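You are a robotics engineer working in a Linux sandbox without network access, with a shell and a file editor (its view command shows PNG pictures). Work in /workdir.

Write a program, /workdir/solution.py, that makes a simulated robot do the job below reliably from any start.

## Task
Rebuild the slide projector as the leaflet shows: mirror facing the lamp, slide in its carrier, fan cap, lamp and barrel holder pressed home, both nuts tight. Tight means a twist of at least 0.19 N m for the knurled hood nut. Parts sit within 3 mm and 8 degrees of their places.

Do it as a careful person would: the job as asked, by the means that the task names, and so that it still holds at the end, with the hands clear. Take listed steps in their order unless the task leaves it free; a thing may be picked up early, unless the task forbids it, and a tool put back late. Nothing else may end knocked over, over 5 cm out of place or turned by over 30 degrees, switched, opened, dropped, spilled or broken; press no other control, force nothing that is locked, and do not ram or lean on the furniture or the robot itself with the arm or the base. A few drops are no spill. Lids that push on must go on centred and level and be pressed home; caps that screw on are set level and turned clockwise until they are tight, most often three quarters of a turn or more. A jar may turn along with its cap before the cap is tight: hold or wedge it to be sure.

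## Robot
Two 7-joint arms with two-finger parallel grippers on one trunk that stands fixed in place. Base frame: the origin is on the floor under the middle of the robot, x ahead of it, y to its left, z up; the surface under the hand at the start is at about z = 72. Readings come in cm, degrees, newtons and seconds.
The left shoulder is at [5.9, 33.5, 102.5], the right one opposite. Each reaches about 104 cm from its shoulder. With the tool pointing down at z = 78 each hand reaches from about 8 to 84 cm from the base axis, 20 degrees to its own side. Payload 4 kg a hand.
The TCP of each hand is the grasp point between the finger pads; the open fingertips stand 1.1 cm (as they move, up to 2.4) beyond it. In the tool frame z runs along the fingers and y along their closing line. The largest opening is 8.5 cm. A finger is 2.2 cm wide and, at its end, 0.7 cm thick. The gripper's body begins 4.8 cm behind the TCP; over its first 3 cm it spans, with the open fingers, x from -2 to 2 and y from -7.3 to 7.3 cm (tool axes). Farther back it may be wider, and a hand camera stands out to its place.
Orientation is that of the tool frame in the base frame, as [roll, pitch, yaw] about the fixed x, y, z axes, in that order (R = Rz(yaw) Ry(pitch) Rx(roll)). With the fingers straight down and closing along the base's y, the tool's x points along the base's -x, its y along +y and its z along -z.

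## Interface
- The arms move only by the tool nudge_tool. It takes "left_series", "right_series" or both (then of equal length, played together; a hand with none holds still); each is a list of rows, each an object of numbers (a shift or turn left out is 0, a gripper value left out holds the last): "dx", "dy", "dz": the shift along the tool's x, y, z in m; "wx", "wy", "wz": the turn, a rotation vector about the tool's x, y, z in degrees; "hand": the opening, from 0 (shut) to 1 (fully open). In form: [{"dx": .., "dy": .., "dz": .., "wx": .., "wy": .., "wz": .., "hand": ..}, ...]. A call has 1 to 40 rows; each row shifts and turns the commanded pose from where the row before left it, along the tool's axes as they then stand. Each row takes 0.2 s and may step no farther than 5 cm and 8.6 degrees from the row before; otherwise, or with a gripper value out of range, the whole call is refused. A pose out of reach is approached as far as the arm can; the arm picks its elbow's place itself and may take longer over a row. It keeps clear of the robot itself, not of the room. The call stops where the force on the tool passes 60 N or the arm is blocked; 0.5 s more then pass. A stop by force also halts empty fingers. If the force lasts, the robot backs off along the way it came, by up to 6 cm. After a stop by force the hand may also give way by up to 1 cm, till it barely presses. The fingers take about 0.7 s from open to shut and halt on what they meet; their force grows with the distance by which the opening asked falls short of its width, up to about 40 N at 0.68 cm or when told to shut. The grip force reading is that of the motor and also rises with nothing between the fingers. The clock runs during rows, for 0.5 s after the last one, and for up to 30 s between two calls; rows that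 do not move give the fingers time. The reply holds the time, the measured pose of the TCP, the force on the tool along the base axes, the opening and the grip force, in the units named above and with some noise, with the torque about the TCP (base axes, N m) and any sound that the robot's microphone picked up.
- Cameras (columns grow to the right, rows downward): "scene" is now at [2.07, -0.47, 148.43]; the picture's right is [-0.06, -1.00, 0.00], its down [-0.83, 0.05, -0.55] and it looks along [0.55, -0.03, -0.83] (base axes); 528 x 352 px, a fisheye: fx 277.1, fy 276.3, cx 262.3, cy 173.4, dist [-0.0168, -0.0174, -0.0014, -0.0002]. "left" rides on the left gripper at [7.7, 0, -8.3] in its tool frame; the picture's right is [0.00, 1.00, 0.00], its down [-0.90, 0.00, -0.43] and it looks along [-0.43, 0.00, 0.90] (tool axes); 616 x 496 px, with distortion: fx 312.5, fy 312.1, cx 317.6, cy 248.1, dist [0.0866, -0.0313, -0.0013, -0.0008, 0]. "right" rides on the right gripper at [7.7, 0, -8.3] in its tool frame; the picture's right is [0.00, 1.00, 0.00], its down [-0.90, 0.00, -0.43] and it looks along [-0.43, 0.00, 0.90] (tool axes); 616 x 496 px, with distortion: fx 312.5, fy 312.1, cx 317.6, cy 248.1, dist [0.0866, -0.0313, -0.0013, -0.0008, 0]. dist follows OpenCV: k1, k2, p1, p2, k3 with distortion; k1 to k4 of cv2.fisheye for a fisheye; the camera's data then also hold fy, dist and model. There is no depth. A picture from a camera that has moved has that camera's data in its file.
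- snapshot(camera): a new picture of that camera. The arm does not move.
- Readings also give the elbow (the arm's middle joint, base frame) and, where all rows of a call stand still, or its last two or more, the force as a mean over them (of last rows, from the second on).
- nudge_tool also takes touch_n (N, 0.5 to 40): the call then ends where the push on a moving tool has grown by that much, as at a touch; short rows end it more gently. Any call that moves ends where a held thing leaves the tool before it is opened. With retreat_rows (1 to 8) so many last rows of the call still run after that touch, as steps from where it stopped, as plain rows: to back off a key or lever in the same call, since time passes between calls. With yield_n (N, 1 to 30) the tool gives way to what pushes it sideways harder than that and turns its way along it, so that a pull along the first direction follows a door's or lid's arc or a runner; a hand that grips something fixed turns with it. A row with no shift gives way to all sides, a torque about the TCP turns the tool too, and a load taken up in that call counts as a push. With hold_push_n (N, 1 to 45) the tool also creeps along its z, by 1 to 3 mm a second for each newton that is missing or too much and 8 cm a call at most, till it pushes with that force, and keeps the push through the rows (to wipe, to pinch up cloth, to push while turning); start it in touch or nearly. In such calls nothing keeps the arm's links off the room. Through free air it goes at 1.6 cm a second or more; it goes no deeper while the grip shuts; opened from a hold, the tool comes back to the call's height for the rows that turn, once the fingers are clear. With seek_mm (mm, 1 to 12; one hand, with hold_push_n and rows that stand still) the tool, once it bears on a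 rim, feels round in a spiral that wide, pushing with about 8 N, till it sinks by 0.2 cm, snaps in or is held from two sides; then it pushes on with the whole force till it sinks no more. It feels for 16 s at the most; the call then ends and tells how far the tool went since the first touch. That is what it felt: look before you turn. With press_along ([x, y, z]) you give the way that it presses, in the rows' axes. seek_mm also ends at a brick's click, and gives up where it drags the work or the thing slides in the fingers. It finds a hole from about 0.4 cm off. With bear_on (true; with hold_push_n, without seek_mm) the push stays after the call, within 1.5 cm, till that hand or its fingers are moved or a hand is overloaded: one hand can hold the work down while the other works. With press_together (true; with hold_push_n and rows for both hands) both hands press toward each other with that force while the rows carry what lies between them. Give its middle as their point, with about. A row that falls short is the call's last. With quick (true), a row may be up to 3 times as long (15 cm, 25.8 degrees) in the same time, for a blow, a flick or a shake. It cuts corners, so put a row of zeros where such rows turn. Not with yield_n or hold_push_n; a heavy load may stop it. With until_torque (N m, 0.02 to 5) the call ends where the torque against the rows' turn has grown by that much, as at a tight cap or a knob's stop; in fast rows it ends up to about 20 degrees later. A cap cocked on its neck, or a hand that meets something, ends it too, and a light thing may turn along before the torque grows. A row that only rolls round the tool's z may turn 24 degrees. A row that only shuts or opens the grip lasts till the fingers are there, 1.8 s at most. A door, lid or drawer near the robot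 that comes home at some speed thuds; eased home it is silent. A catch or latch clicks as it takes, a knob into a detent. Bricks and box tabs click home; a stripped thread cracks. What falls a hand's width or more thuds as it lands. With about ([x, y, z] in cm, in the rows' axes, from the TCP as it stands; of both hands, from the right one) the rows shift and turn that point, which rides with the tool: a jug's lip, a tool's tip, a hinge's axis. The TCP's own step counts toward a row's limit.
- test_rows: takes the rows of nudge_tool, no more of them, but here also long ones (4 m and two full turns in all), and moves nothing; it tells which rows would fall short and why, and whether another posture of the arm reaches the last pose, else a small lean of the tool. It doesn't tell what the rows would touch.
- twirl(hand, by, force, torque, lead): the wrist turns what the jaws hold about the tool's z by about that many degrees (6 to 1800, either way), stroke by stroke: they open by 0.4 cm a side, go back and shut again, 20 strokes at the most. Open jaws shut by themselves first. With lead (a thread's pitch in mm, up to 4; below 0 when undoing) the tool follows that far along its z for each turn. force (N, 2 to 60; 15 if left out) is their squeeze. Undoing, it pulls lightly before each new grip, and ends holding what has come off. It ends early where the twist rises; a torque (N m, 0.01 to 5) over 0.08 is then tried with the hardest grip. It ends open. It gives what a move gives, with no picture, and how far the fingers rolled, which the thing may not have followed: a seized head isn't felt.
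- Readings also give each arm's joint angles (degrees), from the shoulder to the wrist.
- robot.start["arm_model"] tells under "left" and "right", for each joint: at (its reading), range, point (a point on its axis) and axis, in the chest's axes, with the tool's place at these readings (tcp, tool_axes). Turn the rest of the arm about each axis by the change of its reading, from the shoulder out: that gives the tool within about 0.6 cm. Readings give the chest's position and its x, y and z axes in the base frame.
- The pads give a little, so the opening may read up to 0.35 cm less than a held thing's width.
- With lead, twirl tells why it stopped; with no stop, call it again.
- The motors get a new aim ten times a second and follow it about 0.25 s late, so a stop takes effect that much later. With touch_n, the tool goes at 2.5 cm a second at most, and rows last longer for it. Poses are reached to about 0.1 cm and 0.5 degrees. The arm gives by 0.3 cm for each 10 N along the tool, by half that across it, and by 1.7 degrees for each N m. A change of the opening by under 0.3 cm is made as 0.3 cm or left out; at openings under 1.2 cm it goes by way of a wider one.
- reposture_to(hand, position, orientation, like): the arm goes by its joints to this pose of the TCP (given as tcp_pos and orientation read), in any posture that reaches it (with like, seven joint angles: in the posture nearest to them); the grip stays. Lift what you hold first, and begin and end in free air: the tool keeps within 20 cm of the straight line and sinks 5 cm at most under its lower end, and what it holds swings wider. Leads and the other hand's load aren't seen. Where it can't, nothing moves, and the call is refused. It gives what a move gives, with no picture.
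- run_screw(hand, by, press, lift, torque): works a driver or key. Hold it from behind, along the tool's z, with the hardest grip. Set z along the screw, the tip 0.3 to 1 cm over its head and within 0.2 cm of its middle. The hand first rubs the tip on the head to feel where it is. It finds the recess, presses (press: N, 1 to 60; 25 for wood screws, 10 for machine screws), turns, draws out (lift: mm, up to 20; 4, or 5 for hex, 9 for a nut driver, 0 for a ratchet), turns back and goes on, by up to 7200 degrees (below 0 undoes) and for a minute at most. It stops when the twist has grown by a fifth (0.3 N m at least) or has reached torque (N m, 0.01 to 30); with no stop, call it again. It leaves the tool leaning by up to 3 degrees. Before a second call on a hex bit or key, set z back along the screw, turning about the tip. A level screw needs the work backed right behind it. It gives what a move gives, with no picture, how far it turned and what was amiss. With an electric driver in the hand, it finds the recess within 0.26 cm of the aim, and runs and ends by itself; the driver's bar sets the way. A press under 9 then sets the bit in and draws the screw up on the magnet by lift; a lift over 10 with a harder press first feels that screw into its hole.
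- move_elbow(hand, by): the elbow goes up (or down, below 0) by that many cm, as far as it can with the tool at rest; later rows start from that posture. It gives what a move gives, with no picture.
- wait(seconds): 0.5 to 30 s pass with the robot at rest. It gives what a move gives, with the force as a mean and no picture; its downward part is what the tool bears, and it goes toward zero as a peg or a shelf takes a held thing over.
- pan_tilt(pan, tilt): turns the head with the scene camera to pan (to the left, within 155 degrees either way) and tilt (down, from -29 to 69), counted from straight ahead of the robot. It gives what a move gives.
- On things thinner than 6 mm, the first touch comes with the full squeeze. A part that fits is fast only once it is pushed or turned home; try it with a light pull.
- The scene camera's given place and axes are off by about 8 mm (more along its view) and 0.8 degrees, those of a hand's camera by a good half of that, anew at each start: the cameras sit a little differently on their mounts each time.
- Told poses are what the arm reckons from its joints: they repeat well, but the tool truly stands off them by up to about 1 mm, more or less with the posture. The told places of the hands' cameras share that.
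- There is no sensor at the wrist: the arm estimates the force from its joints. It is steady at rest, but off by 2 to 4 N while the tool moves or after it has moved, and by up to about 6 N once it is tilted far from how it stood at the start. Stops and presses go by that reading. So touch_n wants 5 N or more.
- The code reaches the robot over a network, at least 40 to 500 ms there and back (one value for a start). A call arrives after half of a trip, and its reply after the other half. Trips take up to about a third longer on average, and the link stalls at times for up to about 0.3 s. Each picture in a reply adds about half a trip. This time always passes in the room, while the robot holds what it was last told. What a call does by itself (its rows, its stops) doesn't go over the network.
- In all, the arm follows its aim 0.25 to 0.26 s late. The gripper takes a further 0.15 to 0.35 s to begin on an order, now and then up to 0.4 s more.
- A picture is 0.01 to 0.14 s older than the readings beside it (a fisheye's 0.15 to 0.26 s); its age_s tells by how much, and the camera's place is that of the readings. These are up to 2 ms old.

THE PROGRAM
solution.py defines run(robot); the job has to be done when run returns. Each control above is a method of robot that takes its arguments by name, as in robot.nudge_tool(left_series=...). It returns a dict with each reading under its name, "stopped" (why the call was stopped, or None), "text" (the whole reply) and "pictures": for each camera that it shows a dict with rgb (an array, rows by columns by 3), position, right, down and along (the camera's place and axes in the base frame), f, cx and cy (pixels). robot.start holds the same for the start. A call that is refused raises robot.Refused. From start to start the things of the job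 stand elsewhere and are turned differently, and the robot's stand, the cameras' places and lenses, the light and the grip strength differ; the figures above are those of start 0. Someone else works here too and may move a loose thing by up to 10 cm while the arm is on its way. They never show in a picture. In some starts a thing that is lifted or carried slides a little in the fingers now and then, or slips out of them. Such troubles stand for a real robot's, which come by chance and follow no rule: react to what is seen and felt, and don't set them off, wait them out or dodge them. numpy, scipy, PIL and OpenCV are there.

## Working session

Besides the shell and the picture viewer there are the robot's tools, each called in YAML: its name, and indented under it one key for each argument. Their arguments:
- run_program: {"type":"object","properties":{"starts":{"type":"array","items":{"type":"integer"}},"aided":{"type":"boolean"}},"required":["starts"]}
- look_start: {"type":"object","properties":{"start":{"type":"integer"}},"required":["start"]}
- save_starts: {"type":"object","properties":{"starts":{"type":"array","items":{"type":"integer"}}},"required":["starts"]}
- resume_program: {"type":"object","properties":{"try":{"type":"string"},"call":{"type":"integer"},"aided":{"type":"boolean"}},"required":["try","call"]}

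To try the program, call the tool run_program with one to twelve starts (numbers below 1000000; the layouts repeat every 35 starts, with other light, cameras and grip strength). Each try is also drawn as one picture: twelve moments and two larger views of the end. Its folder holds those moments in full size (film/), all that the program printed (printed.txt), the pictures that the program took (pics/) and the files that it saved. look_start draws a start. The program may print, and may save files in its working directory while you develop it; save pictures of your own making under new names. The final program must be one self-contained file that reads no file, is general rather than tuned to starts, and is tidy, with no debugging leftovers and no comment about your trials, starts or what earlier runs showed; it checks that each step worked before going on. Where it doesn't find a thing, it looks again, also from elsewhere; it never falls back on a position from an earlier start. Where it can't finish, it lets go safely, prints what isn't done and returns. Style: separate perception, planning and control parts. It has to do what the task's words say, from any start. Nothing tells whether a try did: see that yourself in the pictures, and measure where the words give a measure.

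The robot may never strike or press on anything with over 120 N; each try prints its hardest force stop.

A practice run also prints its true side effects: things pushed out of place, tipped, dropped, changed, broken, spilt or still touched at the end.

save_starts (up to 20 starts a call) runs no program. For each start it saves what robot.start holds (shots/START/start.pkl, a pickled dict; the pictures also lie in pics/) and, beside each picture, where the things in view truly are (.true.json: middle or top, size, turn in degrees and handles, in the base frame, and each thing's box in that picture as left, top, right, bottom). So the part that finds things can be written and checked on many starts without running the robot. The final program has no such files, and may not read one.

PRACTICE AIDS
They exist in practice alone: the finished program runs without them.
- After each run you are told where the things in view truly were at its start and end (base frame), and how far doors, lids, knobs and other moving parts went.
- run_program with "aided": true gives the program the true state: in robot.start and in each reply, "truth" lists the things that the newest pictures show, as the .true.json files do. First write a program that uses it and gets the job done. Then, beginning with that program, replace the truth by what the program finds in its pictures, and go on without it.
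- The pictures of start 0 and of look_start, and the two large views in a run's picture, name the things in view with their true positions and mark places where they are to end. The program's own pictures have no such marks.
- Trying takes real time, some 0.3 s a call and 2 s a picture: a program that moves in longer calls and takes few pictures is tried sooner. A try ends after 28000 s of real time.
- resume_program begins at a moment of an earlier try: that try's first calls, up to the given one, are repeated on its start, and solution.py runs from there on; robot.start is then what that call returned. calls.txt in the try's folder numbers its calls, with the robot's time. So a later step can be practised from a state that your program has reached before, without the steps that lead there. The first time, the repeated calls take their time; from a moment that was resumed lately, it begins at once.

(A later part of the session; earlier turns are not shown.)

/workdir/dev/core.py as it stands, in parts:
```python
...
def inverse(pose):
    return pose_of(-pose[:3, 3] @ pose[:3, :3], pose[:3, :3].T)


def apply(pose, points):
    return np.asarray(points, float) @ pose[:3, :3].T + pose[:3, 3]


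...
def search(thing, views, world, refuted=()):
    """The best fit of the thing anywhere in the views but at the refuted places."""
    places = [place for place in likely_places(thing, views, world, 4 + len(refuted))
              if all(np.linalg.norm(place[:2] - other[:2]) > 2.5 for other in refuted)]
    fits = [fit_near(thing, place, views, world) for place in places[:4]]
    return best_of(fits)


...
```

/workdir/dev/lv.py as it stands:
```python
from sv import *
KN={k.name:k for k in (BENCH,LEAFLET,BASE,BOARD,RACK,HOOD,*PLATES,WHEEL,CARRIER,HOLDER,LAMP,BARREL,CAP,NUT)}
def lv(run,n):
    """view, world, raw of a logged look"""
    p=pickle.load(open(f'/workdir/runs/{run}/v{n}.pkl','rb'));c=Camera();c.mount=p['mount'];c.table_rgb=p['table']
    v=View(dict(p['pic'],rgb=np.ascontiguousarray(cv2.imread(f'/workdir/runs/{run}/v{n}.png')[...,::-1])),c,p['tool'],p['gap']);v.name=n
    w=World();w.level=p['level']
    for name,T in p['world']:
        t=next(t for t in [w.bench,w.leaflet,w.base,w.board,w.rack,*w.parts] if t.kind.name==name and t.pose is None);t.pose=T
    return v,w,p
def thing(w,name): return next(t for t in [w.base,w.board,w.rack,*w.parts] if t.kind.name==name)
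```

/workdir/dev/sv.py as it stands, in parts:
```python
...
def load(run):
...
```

```bash
cd /workdir/dev && cat > ins.py <<'E'
import re,sys,glob,numpy as np,collections
R=collections.defaultdict(list)
def vec(s): return np.array(s.split(),float)
for d in sorted(glob.glob('/workdir/runs/%s*'%sys.argv[1])):
    s=None;cur=None;ins=False
    for l in open(d+'/log.txt'):
        if m:=re.search(r'== (.*) real',l): s=m[1];ins=False
        if '- insert' in l: ins=True
        if '- let_go' in l or 'SETBACK' in l or 'twirl' in l: ins=False
        if not ins: continue
        if m:=re.search(r'hand v.*true-fit \[(.*)\]',l): tf=vec(m[1])
        if m:=re.search(r"touch_n': 7} d \[.*?\] miss \[(.*?)\]",l):
            z=vec(m[1])[2]-.3;cur=['%s: e%.2f,%+.2f z%.2f'%(d.split('start')[-1],np.hypot(*tf[:2]),tf[2],z+tf[2])];R[s].append(cur)
        if m:=re.search(r"hold_push_n': (\d+)(.*?)} d \[(.*?)\]",l):
            v=vec(m[3]);cur.append('%s%s(%.2f,%.2f)%s'%('S' if m[2] else 'P',m[1],np.hypot(*v[:2]),v[2],'*' if 'snap' in l else ''))
for k,L in R.items():
    if len(sys.argv)<3 or any(a in k for a in sys.argv[2:]): print(k,'|',' | '.join(' '.join(c) for c in L))
E
python3 ins.py 022; cat > t4.py <<'E'
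from lv import *
import re,sys
N={'lamp':'projector lamp','mirror':'lamp mirror','slide':'colour slide','hood':'lamp hood','hood nut':'knurled hood nut'}
n=0
for d in sorted(glob.glob('/workdir/runs/%s*'%sys.argv[1])):
    prev=None
    for l in open(d+'/log.txt'):
        if '- grasp' in l: prev=None;first=True
        if 'hold_push' in l or "touch_n': 7" in l and prev is not None: prev=None;first=False
        m=re.search(r'hand v(\d+) .*m [\d.]+ \[(.*?)\]',l)
        if not m: continue
        p=pickle.load(open(f'{d}/v{m[1]}.pkl','rb'));k=KN[p['load']];c=apply(p['tool']@p['hold'],k.shape.middle)
        T=[np.array(t['centre']) for t in p['truth'] if t['name']==N.get(k.name,k.name)]
        if not T: continue
        t=apply(inverse(p['tool']),min(T,key=lambda x:np.linalg.norm(x-c)));g=-p['tool'][2,:3]
        if prev is None and first: prev=(apply(p['hold'],k.shape.middle),g);n+=1
        if prev is not None and np.linalg.norm(t-prev[0])>0.27: print(d[-7:],k.name,'v'+m[1],'first' if first else '','moved',(t-prev[0]).round(2),'g',prev[1].round(1),g.round(1),'fit',m[2])
        prev=(t,g);first=False
print(n)
E
python3 t4.py 022 | sed 's/  */ /g'
```

```text
fan wheel | 1: e0.11,+0.06 z0.04 | 2: e0.03,+0.08 z0.05 | 3: e0.03,+0.01 z3.09 P14(0.04,-3.11) | 4: e0.10,+0.03 z0.01 | 5: e0.07,+0.01 z0.06 | 6: e0.09,+0.05 z0.03 | 9: e0.02,+0.04 z0.07
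fan cap | 1: e0.07,+0.07 z0.23 P14(0.02,-0.09)* | 10: e0.08,-0.06 z0.09 P14(0.01,-0.11)* | 2: e0.09,+0.19 z0.10 P14(0.01,0.00) | 3: e0.07,+0.01 z0.08 P14(0.04,-0.15)* | 4: e0.07,+0.03 z0.21 P14(0.04,-0.12)* | 5: e0.04,+0.05 z0.17 P14(0.05,-0.11)* | 6: e0.13,+0.20 z0.64 P14(0.06,-0.62)* | 9: e0.11,-0.03 z0.12 P14(0.03,-0.12)*
lamp | 1: e0.07,+0.08 z1.09 P25(0.13,-0.02) S25(0.98,-0.01) | 1: e0.11,+0.06 z1.09 P25(0.08,-0.05) S25(0.94,0.04) | 1: e0.19,-0.06 z1.03 P25(0.14,-0.05) S25(0.81,0.00) | 2: e0.18,-0.09 z0.96 P25(0.10,-0.05) S25(0.41,-0.83)* | 3: e0.07,-0.08 z0.93 P25(0.87,-0.65) | 4: e0.09,+0.01 z0.55 P25(0.04,-0.56)* | 5: e0.04,+0.01 z1.01 P25(0.04,-0.16) S25(0.56,-0.40) | 6: e0.02,-0.04 z0.98 P25(0.12,-1.02)*
mirror | 1: e0.25,+0.28 z0.03 | 10: e0.19,+0.10 z-0.11 | 2: e0.24,+0.21 z1.69 P14(0.02,-1.74) | 4: e0.15,+0.19 z0.01 | 5: e0.16,+0.15 z0.01 | 6: e0.07,+0.10 z-0.05 | 9: e0.12,+0.10 z0.01
brass-framed lens | 1: e0.19,+0.15 z-0.01 | 10: e0.24,+0.25 z1.70 P14(0.16,-0.08) S14(0.30,-1.72) | 2: e0.17,+0.16 z1.67 P14(0.09,-1.73) | 4: e0.08,+0.19 z1.80 P14(0.03,-1.77) | 5: e0.18,+0.20 z0.07 | 6: e0.04,-0.04 z-0.01 | 9: e0.16,+0.16 z1.70 P14(0.04,-1.73)
green heat filter | 1: e0.13,+0.17 z0.00 | 10: e0.15,-0.07 z-0.15 | 2: e0.06,+0.03 z-0.02 | 4: e0.07,+0.07 z0.08 | 5: e0.11,+0.07 z0.03 | 6: e0.18,+0.05 z-0.04 | 9: e0.07,+0.02 z0.00
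steel-framed lens | 1: e0.04,+0.07 z0.02 | 10: e0.13,-0.07 z-0.14 | 2: e0.06,+0.06 z0.01 | 4: e0.04,+0.00 z-0.03 | 5: e0.01,-0.00 z0.00 | 6: e0.03,-0.06 z-0.04 | 9: e0.07,-0.05 z-0.05
hood nut | 1: e0.04,+0.12 z0.77 | 1: e0.06,+0.14 z0.78 | 10: e0.02,+0.03 z0.73 | 10: e0.03,+0.05 z0.71 | 2: e0.13,+0.16 z0.78 | 2: e0.08,+0.12 z0.84 | 4: e0.10,+0.20 z0.66 | 4: e0.11,+0.34 z1.03 | 5: e0.08,+0.01 z1.07 P14(0.26,-0.32) | 5: e0.13,+0.11 z0.71 | 6: e0.09,+0.09 z0.69 | 6: e0.15,+0.16 z0.70 | 9: e0.05,+0.10 z0.65 | 9: e0.04,+0.13 z0.70
slide carrier | 1: e0.15,+0.17 z2.19 P14(0.03,-1.22) S14(0.09,-0.75) | 10: e0.14,+0.00 z-0.01 | 2: e0.19,+0.01 z0.11 | 5: e0.16,+0.03 z2.07 P14(0.05,-0.07) S14(0.18,-1.81) | 6: e0.11,-0.14 z-0.02
slide | 1: e0.07,+0.07 z0.17 | 10: e0.09,-0.09 z-0.03 | 2: e0.11,+0.07 z0.17 | 5: e0.04,+0.02 z0.13 | 6: e0.06,-0.08 z0.10 | 9: e0.10,-0.01 z0.09
lens barrel | 1: e0.07,+0.02 z0.06 | 10: e0.11,-0.14 z-0.10 | 2: e0.09,-0.01 z0.30 P14(0.30,0.04) S14(0.13,-0.07) | 2: e0.06,-0.12 z0.34 P14(0.16,-0.08) S14(0.53,-0.08) | 2: e0.03,-0.08 z0.43 P14(0.01,-0.02) S14(0.43,-0.22) | 2: e0.02,-0.07 z-0.01 | 5: e0.09,-0.05 z0.08 | 6: e0.04,-0.04 z0.00 | 9: e0.05,-0.08 z-0.01
barrel holder | 1: e0.13,+0.13 z0.71 P25(0.11,-0.61)* | 10: e0.02,+0.10 z0.59 P25(0.07,-1.92)* | 2: e0.13,+0.13 z0.64 P25(0.04,-0.54)* | 5: e0.07,+0.01 z0.95 P25(0.03,-0.97)* | 6: e0.03,+0.04 z0.95 P25(0.07,-0.93)* | 9: e0.06,+0.04 z0.62 P25(0.09,-0.59)*
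hood | 10: e0.09,-0.08 z0.05 | 2: e0.02,-0.03 z0.10 | 4: e0.03,+0.04 z0.13 | 5: e0.08,+0.04 z0.13 | 6: e0.08,-0.00 z0.04 | 9: e0.02,-0.08 z0.02
_start5 steel-framed lens v330 moved [-0.11 0.04 0.56] g [ 0. -0. 1.] [-0. -0. 1.] fit 0.03 0.01 0.38 0.2 -2.91 0.21
_start9 mirror v274 first moved [ 0.3 0.01 -0.08] g [-0. 0. 1.] [-0. 0. 1.] fit 0.08 -0.01 0.01 0.31 0.47 0.02
116
```

View /workdir/runs/022_start4/film.png

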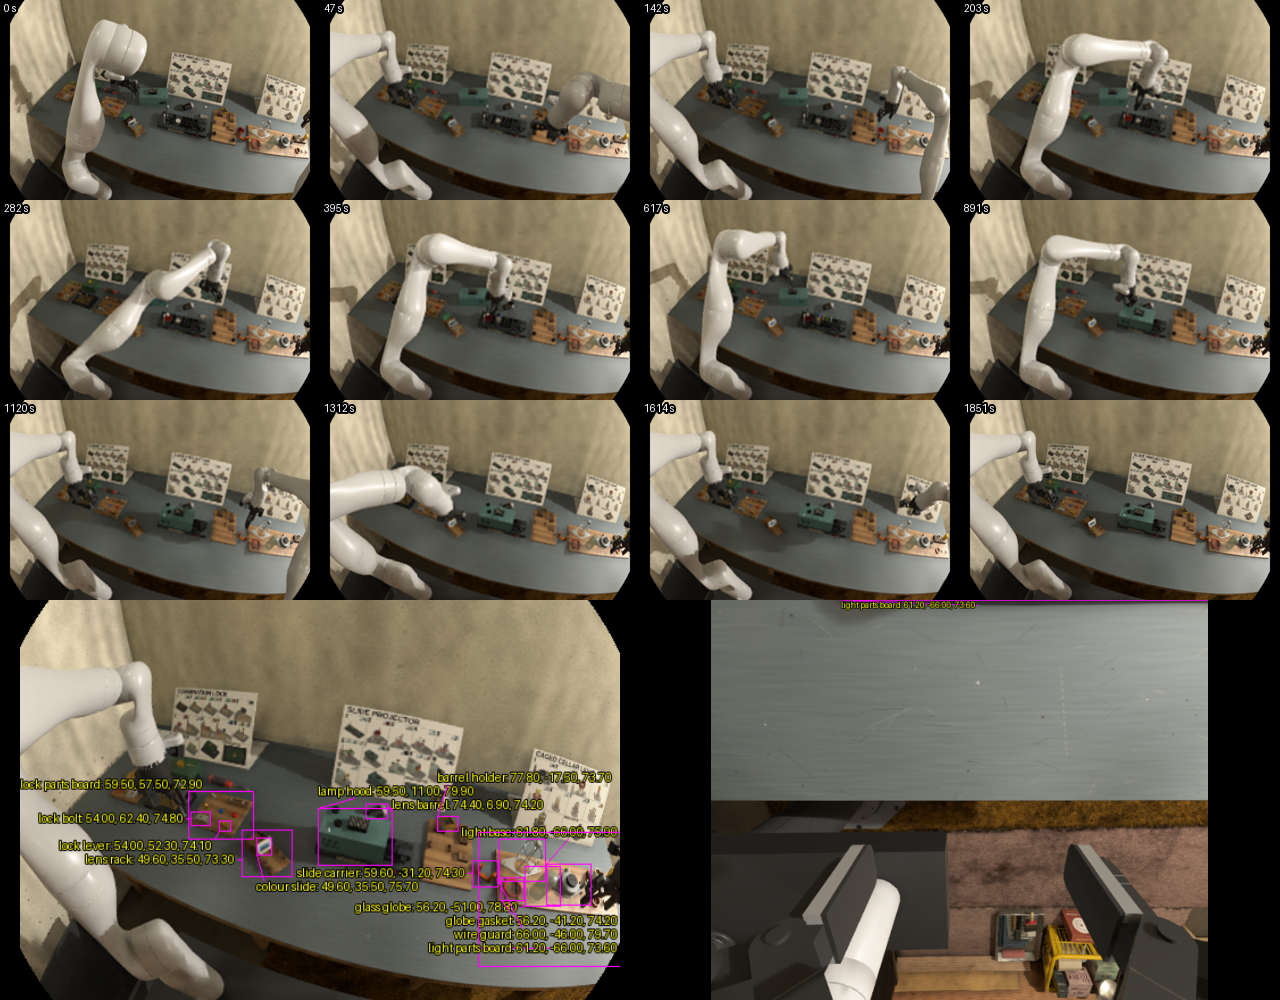

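```bash
cd /workdir; ls; wc -l src/*.py; cat src/80_hands.py
```

```text
dev
pics
runs
shots
solution.py
src
start0
   21 src/00_head.py
  210 src/10_geometry.py
  229 src/20_shapes.py
  240 src/30_edges.py
  109 src/35_colours.py
  244 src/40_search.py
   42 src/45_world.py
   83 src/50_kinematics.py
  114 src/55_ways.py
  184 src/60_grasps.py
  103 src/70_arm.py
  138 src/75_rig.py
  173 src/80_hands.py
  119 src/90_job.py
 2009 total


# ======================================================================================
# Control: picking, seating, pressing and screwing
# ======================================================================================

TOUCH = 7                   # the force at which a descent ends
PRESS_FORCE = 33            # the push that takes a part home
TIGHT, SAFE = 0.28, 0.45    # the twists (N m) to which a nut is run down and then made sure of


def come_down(arm, pose, gently):
    """Sink to a pose, slowly for the last cm that are given; tells if nothing was in the way."""
    if arm.pose[2, 3] > pose[2, 3] + gently + 0.3:
        arm.straight(raised(pose, gently), step=1.5, touch_n=12)
        if arm.stopped:
            return False
    arm.straight(pose, step=0.25, touch_n=TOUCH)
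    return not arm.stopped


def rise(arm, height):
    arm.straight(raised(arm.aim, height), step=1.5)


def push_down(arm, force, **options):
    arm.rows([{}] * 12, None, hold_push_n=force, press_along=(-arm.pose[2, :3]).tolist(), **options)


def check_grip(arm):
    if not arm.holding:
        raise Setback(f"the {arm.load.kind.name} is not in the fingers")


def grasp(rig, part, transfer):
    """Come down over the part, after a last look, and shut the fingers on it."""
    arm, world, tool_in_part = rig.use(transfer.arm), rig.world, inverse(transfer.hold)
    rig.travel(arm, raised(transfer.start @ tool_in_part, HOVER))
    fit = refine(part, transfer.start, [arm.look()], world, (0.3, 0.3, 0.08, 1, 1, 3))
    if fit.support < 0.4 or apart(fit.pose, transfer.start)[0] > 0.6:
        raise Setback(f"the {part.kind.name} is no longer where it was")
    tool = settled(part.kind, fit.pose) @ tool_in_part
    arm.set_gap(transfer.width + PICK_PLAY)
    if not come_down(arm, tool, 1.2) and arm.pose[2, 3] > tool[2, 3] + 0.25:
        raise Setback(f"the fingers met something above the {part.kind.name}")
    arm.set_gap(0)
    arm.load, arm.hold, arm.width = part, transfer.hold, transfer.width
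    part.pose = part.carrier = None
    check_grip(arm)


def lift(arm, world):
    rise(arm, headroom(arm, world, arm.aim))
    watch_load(arm, world)


def headroom(arm, world, tool):
    """How far above this pose the hand and its load are well clear of everything."""
    obstacles, body = Obstacles(world), arm.body
    return next((h for h in np.arange(4, 14, 0.5) if obstacles.clearance(body, raised(tool, h), 2.5) >= 2.5), 14)


def watch_load(arm, world):
    """Look at the held part and note how it sits in the fingers now."""
    view = arm.look()
    check_grip(arm)
    fit = fit_in_hand(arm.load, arm.hold, view, world)
    if fit.support > 0.35:
        arm.hold = fit.pose
    return view


def sight_base(arm, world, views):
    """Fit the base in the views of the very arm that is about to work on it."""
    screens = world.screens([world.base])
    for view in views:
        view.load = [(arm.load.kind.shape, view.tool @ arm.hold, 0.05)]
    fit = fit_edges(BASE.shape, world.base.pose, views, (0.3, 0.3, 0.1, 0.05, 0.05, 0.5), (6, 4, 3, 2, 2), screens)
    if fit.support < 0.35:
        raise Setback("the base is no longer where it was")
    world.move(world.base, fit.pose)


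def let_go(arm):
    part, arm.load = arm.load, None
    part.pose = arm.pose @ arm.hold
    arm.set_gap(max(arm.width + RELEASE_PLAY, arm.gap))
    rise(arm, HOVER)


def set_down(rig, arm, goal):
    """Put the held part on the table."""
    rig.travel(arm, raised(goal @ inverse(arm.hold), 4))
    watch_load(arm, rig.world)
    come_down(arm, raised(goal @ inverse(arm.hold), -0.3), 1.1)
    let_go(arm)


def insert(rig, arm, goal, step):
    """Lower the held part into its seat; where it catches on a rim, feel for the way in and aim anew."""
    world, part = rig.world, arm.load
    seat = inverse(world.base.pose) @ goal

    def seated_tool():
        return world.base.pose @ seat @ inverse(arm.hold)

    def is_in():
        return arm.pose[2, 3] - seated_tool()[2, 3] < step.slack

    rig.travel(arm, raised(seated_tool(), max(headroom(arm, world, seated_tool()), step.depth + 4)))
    views = [watch_load(arm, world)]
    sight_base(arm, world, views)
    for _ in range(3):
        if not arm.straight(raised(seated_tool(), step.depth + 1.2), step=1.5, touch_n=12) and arm.stopped:
            raise Setback(f"the {part.kind.name} met something above its seat")
        views.append(watch_load(arm, world))
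        sight_base(arm, world, views[-2:])
        arm.straight(raised(seated_tool(), step.depth + 0.6))
        come_down(arm, raised(seated_tool(), -0.3), step.depth + 1)
        if not is_in() or step.finish == "press":
            push_down(arm, step.force)
        if not is_in():
            push_down(arm, step.force, seek_mm=3)
            watch_load(arm, world)
        if is_in():
            return
        rise(arm, seated_tool()[2, 3] + step.depth + 1.2 - arm.aim[2, 3])
    raise Setback(f"the {part.kind.name} does not go in")


def tighten(arm):
    """Run the held nut down and then turn it a little farther; tells whether it came tight."""
    for _ in range(4):
        arm.call("twirl", None, hand=arm.side, by=1080, force=15, torque=TIGHT, lead=1.0)
        if arm.stopped:
            arm.call("twirl", None, hand=arm.side, by=60, force=15, torque=SAFE, lead=1.0)
            return True
    return False


def clear_hand(rig, arm):
    """After a setback, put a held part aside, or note where a lost one may lie, and lift the hand."""
    world, part = rig.world, arm.load
    if part is not None and not arm.holding:
        pose = arm.pose @ arm.hold
        part.pose, arm.load = lying_at(part.kind, pose, np.r_[apply(pose, part.kind.shape.middle)[:2], world.level]), None
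        arm.set_gap(arm.width + RELEASE_PLAY)
    rise(arm, headroom(arm, world, arm.aim))
    if arm.load is not None:
        try:
            set_down(rig, arm, plan_rest(arm, world))
        except Setback:
            if arm.holding:
                come_down(arm, raised(arm.aim, world.level - apply(arm.aim, arm.body.corners)[:, 2].min()), 3)
            let_go(arm)


def press_home(rig, part, goal):
    """Press on the part's top with the shut fingertips; tells whether that top then is where it belongs."""
    arm, world = rig.arm_for(part.middle), rig.world
    top = apply(goal, (0, 0, part.kind.shape.corners[:, 2].max()))
    obstacles = Obstacles(world, [part])
    poses = np.array([shift(*top) @ turn(Z, yaw) @ turn(X, 180) @ shift(z=-fingertip(0)) for yaw in range(0, 360, 15)])
    tool = handiest(arm, poses, 0, lambda pose: obstacles.clearance(gripper(0), pose, 0.2) >= 0.2)
    if tool is None:
        raise Setback(f"there is no room to press on the {part.kind.name}")
    arm.set_gap(0)
    rig.travel(arm, raised(tool, 4))
    come_down(arm, raised(tool, -0.3), 1.5)
    push_down(arm, PRESS_FORCE)
    proud = arm.pose[2, 3] - tool[2, 3]
    rise(arm, HOVER + 2)
    return abs(proud) < 0.22
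```

```bash
cd /workdir; cat src/90_job.py; cat src/70_arm.py
```

```text
# ======================================================================================
# The job
# ======================================================================================

@dataclass(frozen=True, eq=False)
class Step:
    kind: Kind
    seat: np.ndarray        # the part's pose in the frame of the base
    depth: float            # how far above its seat it meets its guides
    slack: float = 0.25     # how far above its seat it may stop before it is let go
    finish: str = None      # "press" or "screw"
    force: float = 14       # the push that eases it in


STEPS = (Step(WHEEL, shift(FAN_X, 0, 4.2), 3.3),
         Step(CAP, shift(FAN_X, 0, 6.7), 0.8, 0.45, "press"),
         Step(LAMP, shift(LAMP_X, 0, 4.31), 1.0, 0.55, "press", 25),
         Step(MIRROR, shift(MIRROR_X, 0, OPTICAL_AXIS), 2.0, 0.35),
         Step(BRASS_LENS, shift(BRASS_X, 0, OPTICAL_AXIS), 2.0, 0.35),
         Step(GREEN_FILTER, shift(GREEN_X, 0, OPTICAL_AXIS), 2.0, 0.35),
         Step(STEEL_LENS, shift(STEEL_X, 0, OPTICAL_AXIS), 2.0, 0.35),
         Step(HOOD, shift(-4.28, 0, DECK), 7.6, 0.35),
         Step(NUT, shift(POST_X, POST_Y, 10.85), 1.0, 0.95, "screw"),
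         Step(NUT, shift(POST_X, -POST_Y, 10.85), 1.0, 0.95, "screw"),
         Step(CARRIER, shift(CARRIER_X, 0, DECK), 2.2, 0.35),
         Step(SLIDE, shift(CARRIER_X, 0, 6.4), 3.8, 0.35),
         Step(BARREL, shift(8.62, 0, OPTICAL_AXIS) @ turn(Y, 90), 1.3),
         Step(HOLDER, shift(CRADLE_X, 0, 4.99), 1.2, 0.7, "press", 25))
MOST_MOVES, MOST_SETBACKS = 14, 6       # for one step


def misfit(part, goal):
    """The shift and the angle by which a part is off its goal."""
    if part.kind.folds > 2:
        angle = angle_between(part.pose[:3, 2], goal[:3, 2])
    else:
        angle = min(apart(part.pose @ alike, goal)[1] for alike in part.kind.alike)
    return part.middle - apply(goal, part.kind.shape.middle), angle


def make_fast(rig, arm, part, goal, step):
    """Let go of a part that is in its seat, having screwed it tight first or pressing it home afterwards."""
    part.carrier = rig.world.base
    if step.finish == "screw":
        part.fast = tighten(arm)
    if arm is not None:
        arm.straight(arm.pose)
        let_go(arm)
    if step.finish is not None:
        part.pose = goal
    if step.finish == "press":
        part.fast = press_home(rig, part, goal)


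def advance(rig, part, step):
    """Look at the part and do the next thing it needs; tells whether it needs nothing more."""
    world = rig.world
    rig.locate(part)
    goal = world.base.pose @ step.seat
    offset, angle = misfit(part, goal)
    if np.linalg.norm(offset) < 0.3 and angle < 7 and (part.fast or step.finish is None):
        part.pose, part.carrier = goal, world.base
        return True
    begun = step.finish is not None and np.linalg.norm(offset[:2]) < 0.3 and offset[2] < step.slack + 0.1 and angle < 12
    if begun and step.finish == "press":
        make_fast(rig, None, part, goal, step)
        return False
    if begun:
        part.pose = raised(goal, offset[2])
    transfer, final = plan_transfer(rig.arms, world, part, goal, step.finish == "screw")
    if transfer is None:
        raise Setback(f"there is no way to take hold of the {part.kind.name}")
    grasp(rig, part, transfer)
    if not begun:
        lift(transfer.arm, world)
        if not final:
            set_down(rig, transfer.arm, transfer.goal)
            return False
        insert(rig, transfer.arm, transfer.goal, step)
    make_fast(rig, transfer.arm, part, transfer.goal, step)
    return False


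def persist(rig, attempt):
    """Repeat the attempt, clearing the hands after each setback, till it tells that it is done."""
    setbacks = 0
    for _ in range(MOST_MOVES):
        try:
            if attempt():
                return True
        except Setback as setback:
            print(f"Setback: {setback}.")
            for arm in rig.arms:
                if not arm.parked:
                    clear_hand(rig, arm)
            setbacks += 1
            if setbacks == MOST_SETBACKS:
                break
    return False


def run(robot):
    rig, steps = Rig(robot), list(STEPS)
    parts = list(rig.world.parts)
    try:
        going = persist(rig, rig.get_bearings)
        while going and steps:
            part = next(part for part in parts if part.kind is steps[0].kind)
            going = persist(rig, lambda: advance(rig, part, steps[0]))
            if going:
                parts.remove(part)
                steps.pop(0)
        for arm in rig.arms:
            rig.park(arm)
    except Setback as setback:
        print(f"Stopped: {setback}.")
    print("Not done: " + ", ".join(step.kind.name for step in steps) + "." if steps else "The projector is rebuilt.")


# ======================================================================================
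# Control: one arm
# ======================================================================================

class Setback(Exception):
    """Something did not go as planned; the step can be tried afresh."""


class Arm:
    """Turns poses into the robot's calls and keeps the latest readings."""

    def __init__(self, robot, side):
        self.robot, self.side, self.reply = robot, side, robot.start
        chest = pose_of(robot.start["chest position"], np.transpose(robot.start["chest axes"]))
        self.kinematics = Kinematics(robot.start["arm_model"][side], chest)
        self.outward = np.sign(self.kinematics.points[1, 1])
        self.camera = Camera()
        self.aim = self.pose        # the commanded pose, to which rows add
        self.parked = False
        self.load = None            # the thing in the fingers
        self.hold = None            # its pose in the tool's frame
        self.width = None           # its width between the pads

    def reading(self, name):
        return np.array(self.reply[f"{self.side}_{name}"], float)

    @property
    def pose(self):
        return pose_of(self.reading("tcp_pos"), Rotation.from_euler("xyz", self.reading("orientation"), degrees=True).as_matrix())

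    @property
    def joints(self):
        return self.reading("joint angles")

    @property
    def gap(self):
        return float(self.reading("finger_gap"))

    @property
    def stopped(self):
        return self.reply.get("stopped")

    @property
    def holding(self):
        return self.load is not None and abs(self.gap - self.width + 0.1) < 0.5

    @property
    def body(self):
        """The hand and what it holds, in the tool's frame."""
        hand = gripper(self.gap)
        return Shape(hand.solids + moved(self.hold, self.load.kind.shape.solids), 1.0) if self.load else hand

    def call(self, control, aim, **arguments):
        """Run a control; the robot drops its commanded pose where it did not get there."""
        try:
            self.reply = getattr(self.robot, control)(**arguments)
        except self.robot.Refused as refusal:
            raise Setback(f"the robot refused a move ({refusal})") from refusal
        arrived = aim is not None and not self.stopped and np.all(np.less(apart(aim, self.pose), (0.35, 1.2)))
        self.aim = aim if arrived else self.pose
        return arrived

    def rows(self, rows, aim, **options):
        return self.call("nudge_tool", aim, **{f"{self.side}_series": rows}, **options)

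    def straight(self, pose, step=4.0, rest=0, gap=None, **options):
        """Go in a straight line, step cm a row, and rest for some rows; tells if it arrived."""
        distance, angle = apart(self.aim, pose)
        count = min(40 - rest, max(1, int(np.ceil(max(distance / step, angle / 7)))))
        poses = between(self.aim, pose, np.linspace(0, 1, count + 1))
        rows = []
        for before, after in zip(poses, poses[1:]):
            local = inverse(before) @ after
            rows.append(dict(zip(("dx", "dy", "dz", "wx", "wy", "wz"), map(float, (*local[:3, 3] / 100, *rotation_vector(local))))))
        if gap is not None:
            rows[0]["hand"] = float(np.clip(gap / FULL_GAP, 0, 1))
        return self.rows(rows + [{}] * rest, pose, **options)

    def go(self, pose, joints):
        """Go to a pose in free air: by a straight line if it is near, else by the joints, at need in two halves."""
        near = abs(joints - self.joints).max() <= SMALL_MOVE
        if near and self.straight(pose):
            return True
        if near and self.stopped:
            return False
        orientation = Rotation.from_matrix(pose[:3, :3]).as_euler("xyz", degrees=True)
        try:
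            return self.call("reposture_to", pose, hand=self.side, position=pose[:3, 3].tolist(),
                             orientation=orientation.tolist(), like=joints.tolist())
        except Setback:
            if near:
                return False
        halfway = (self.joints + joints) / 2
        return self.go(self.kinematics.forward(halfway)[0], halfway) and self.go(pose, joints)

    def set_gap(self, gap):
        self.rows([{"hand": float(np.clip(gap / FULL_GAP, 0, 1))}], self.aim)

    def look(self):
        self.rows([{}], self.aim)
        return View(self.robot.snapshot(camera=self.side)["pictures"][self.side], self.camera, self.pose, self.gap)
```

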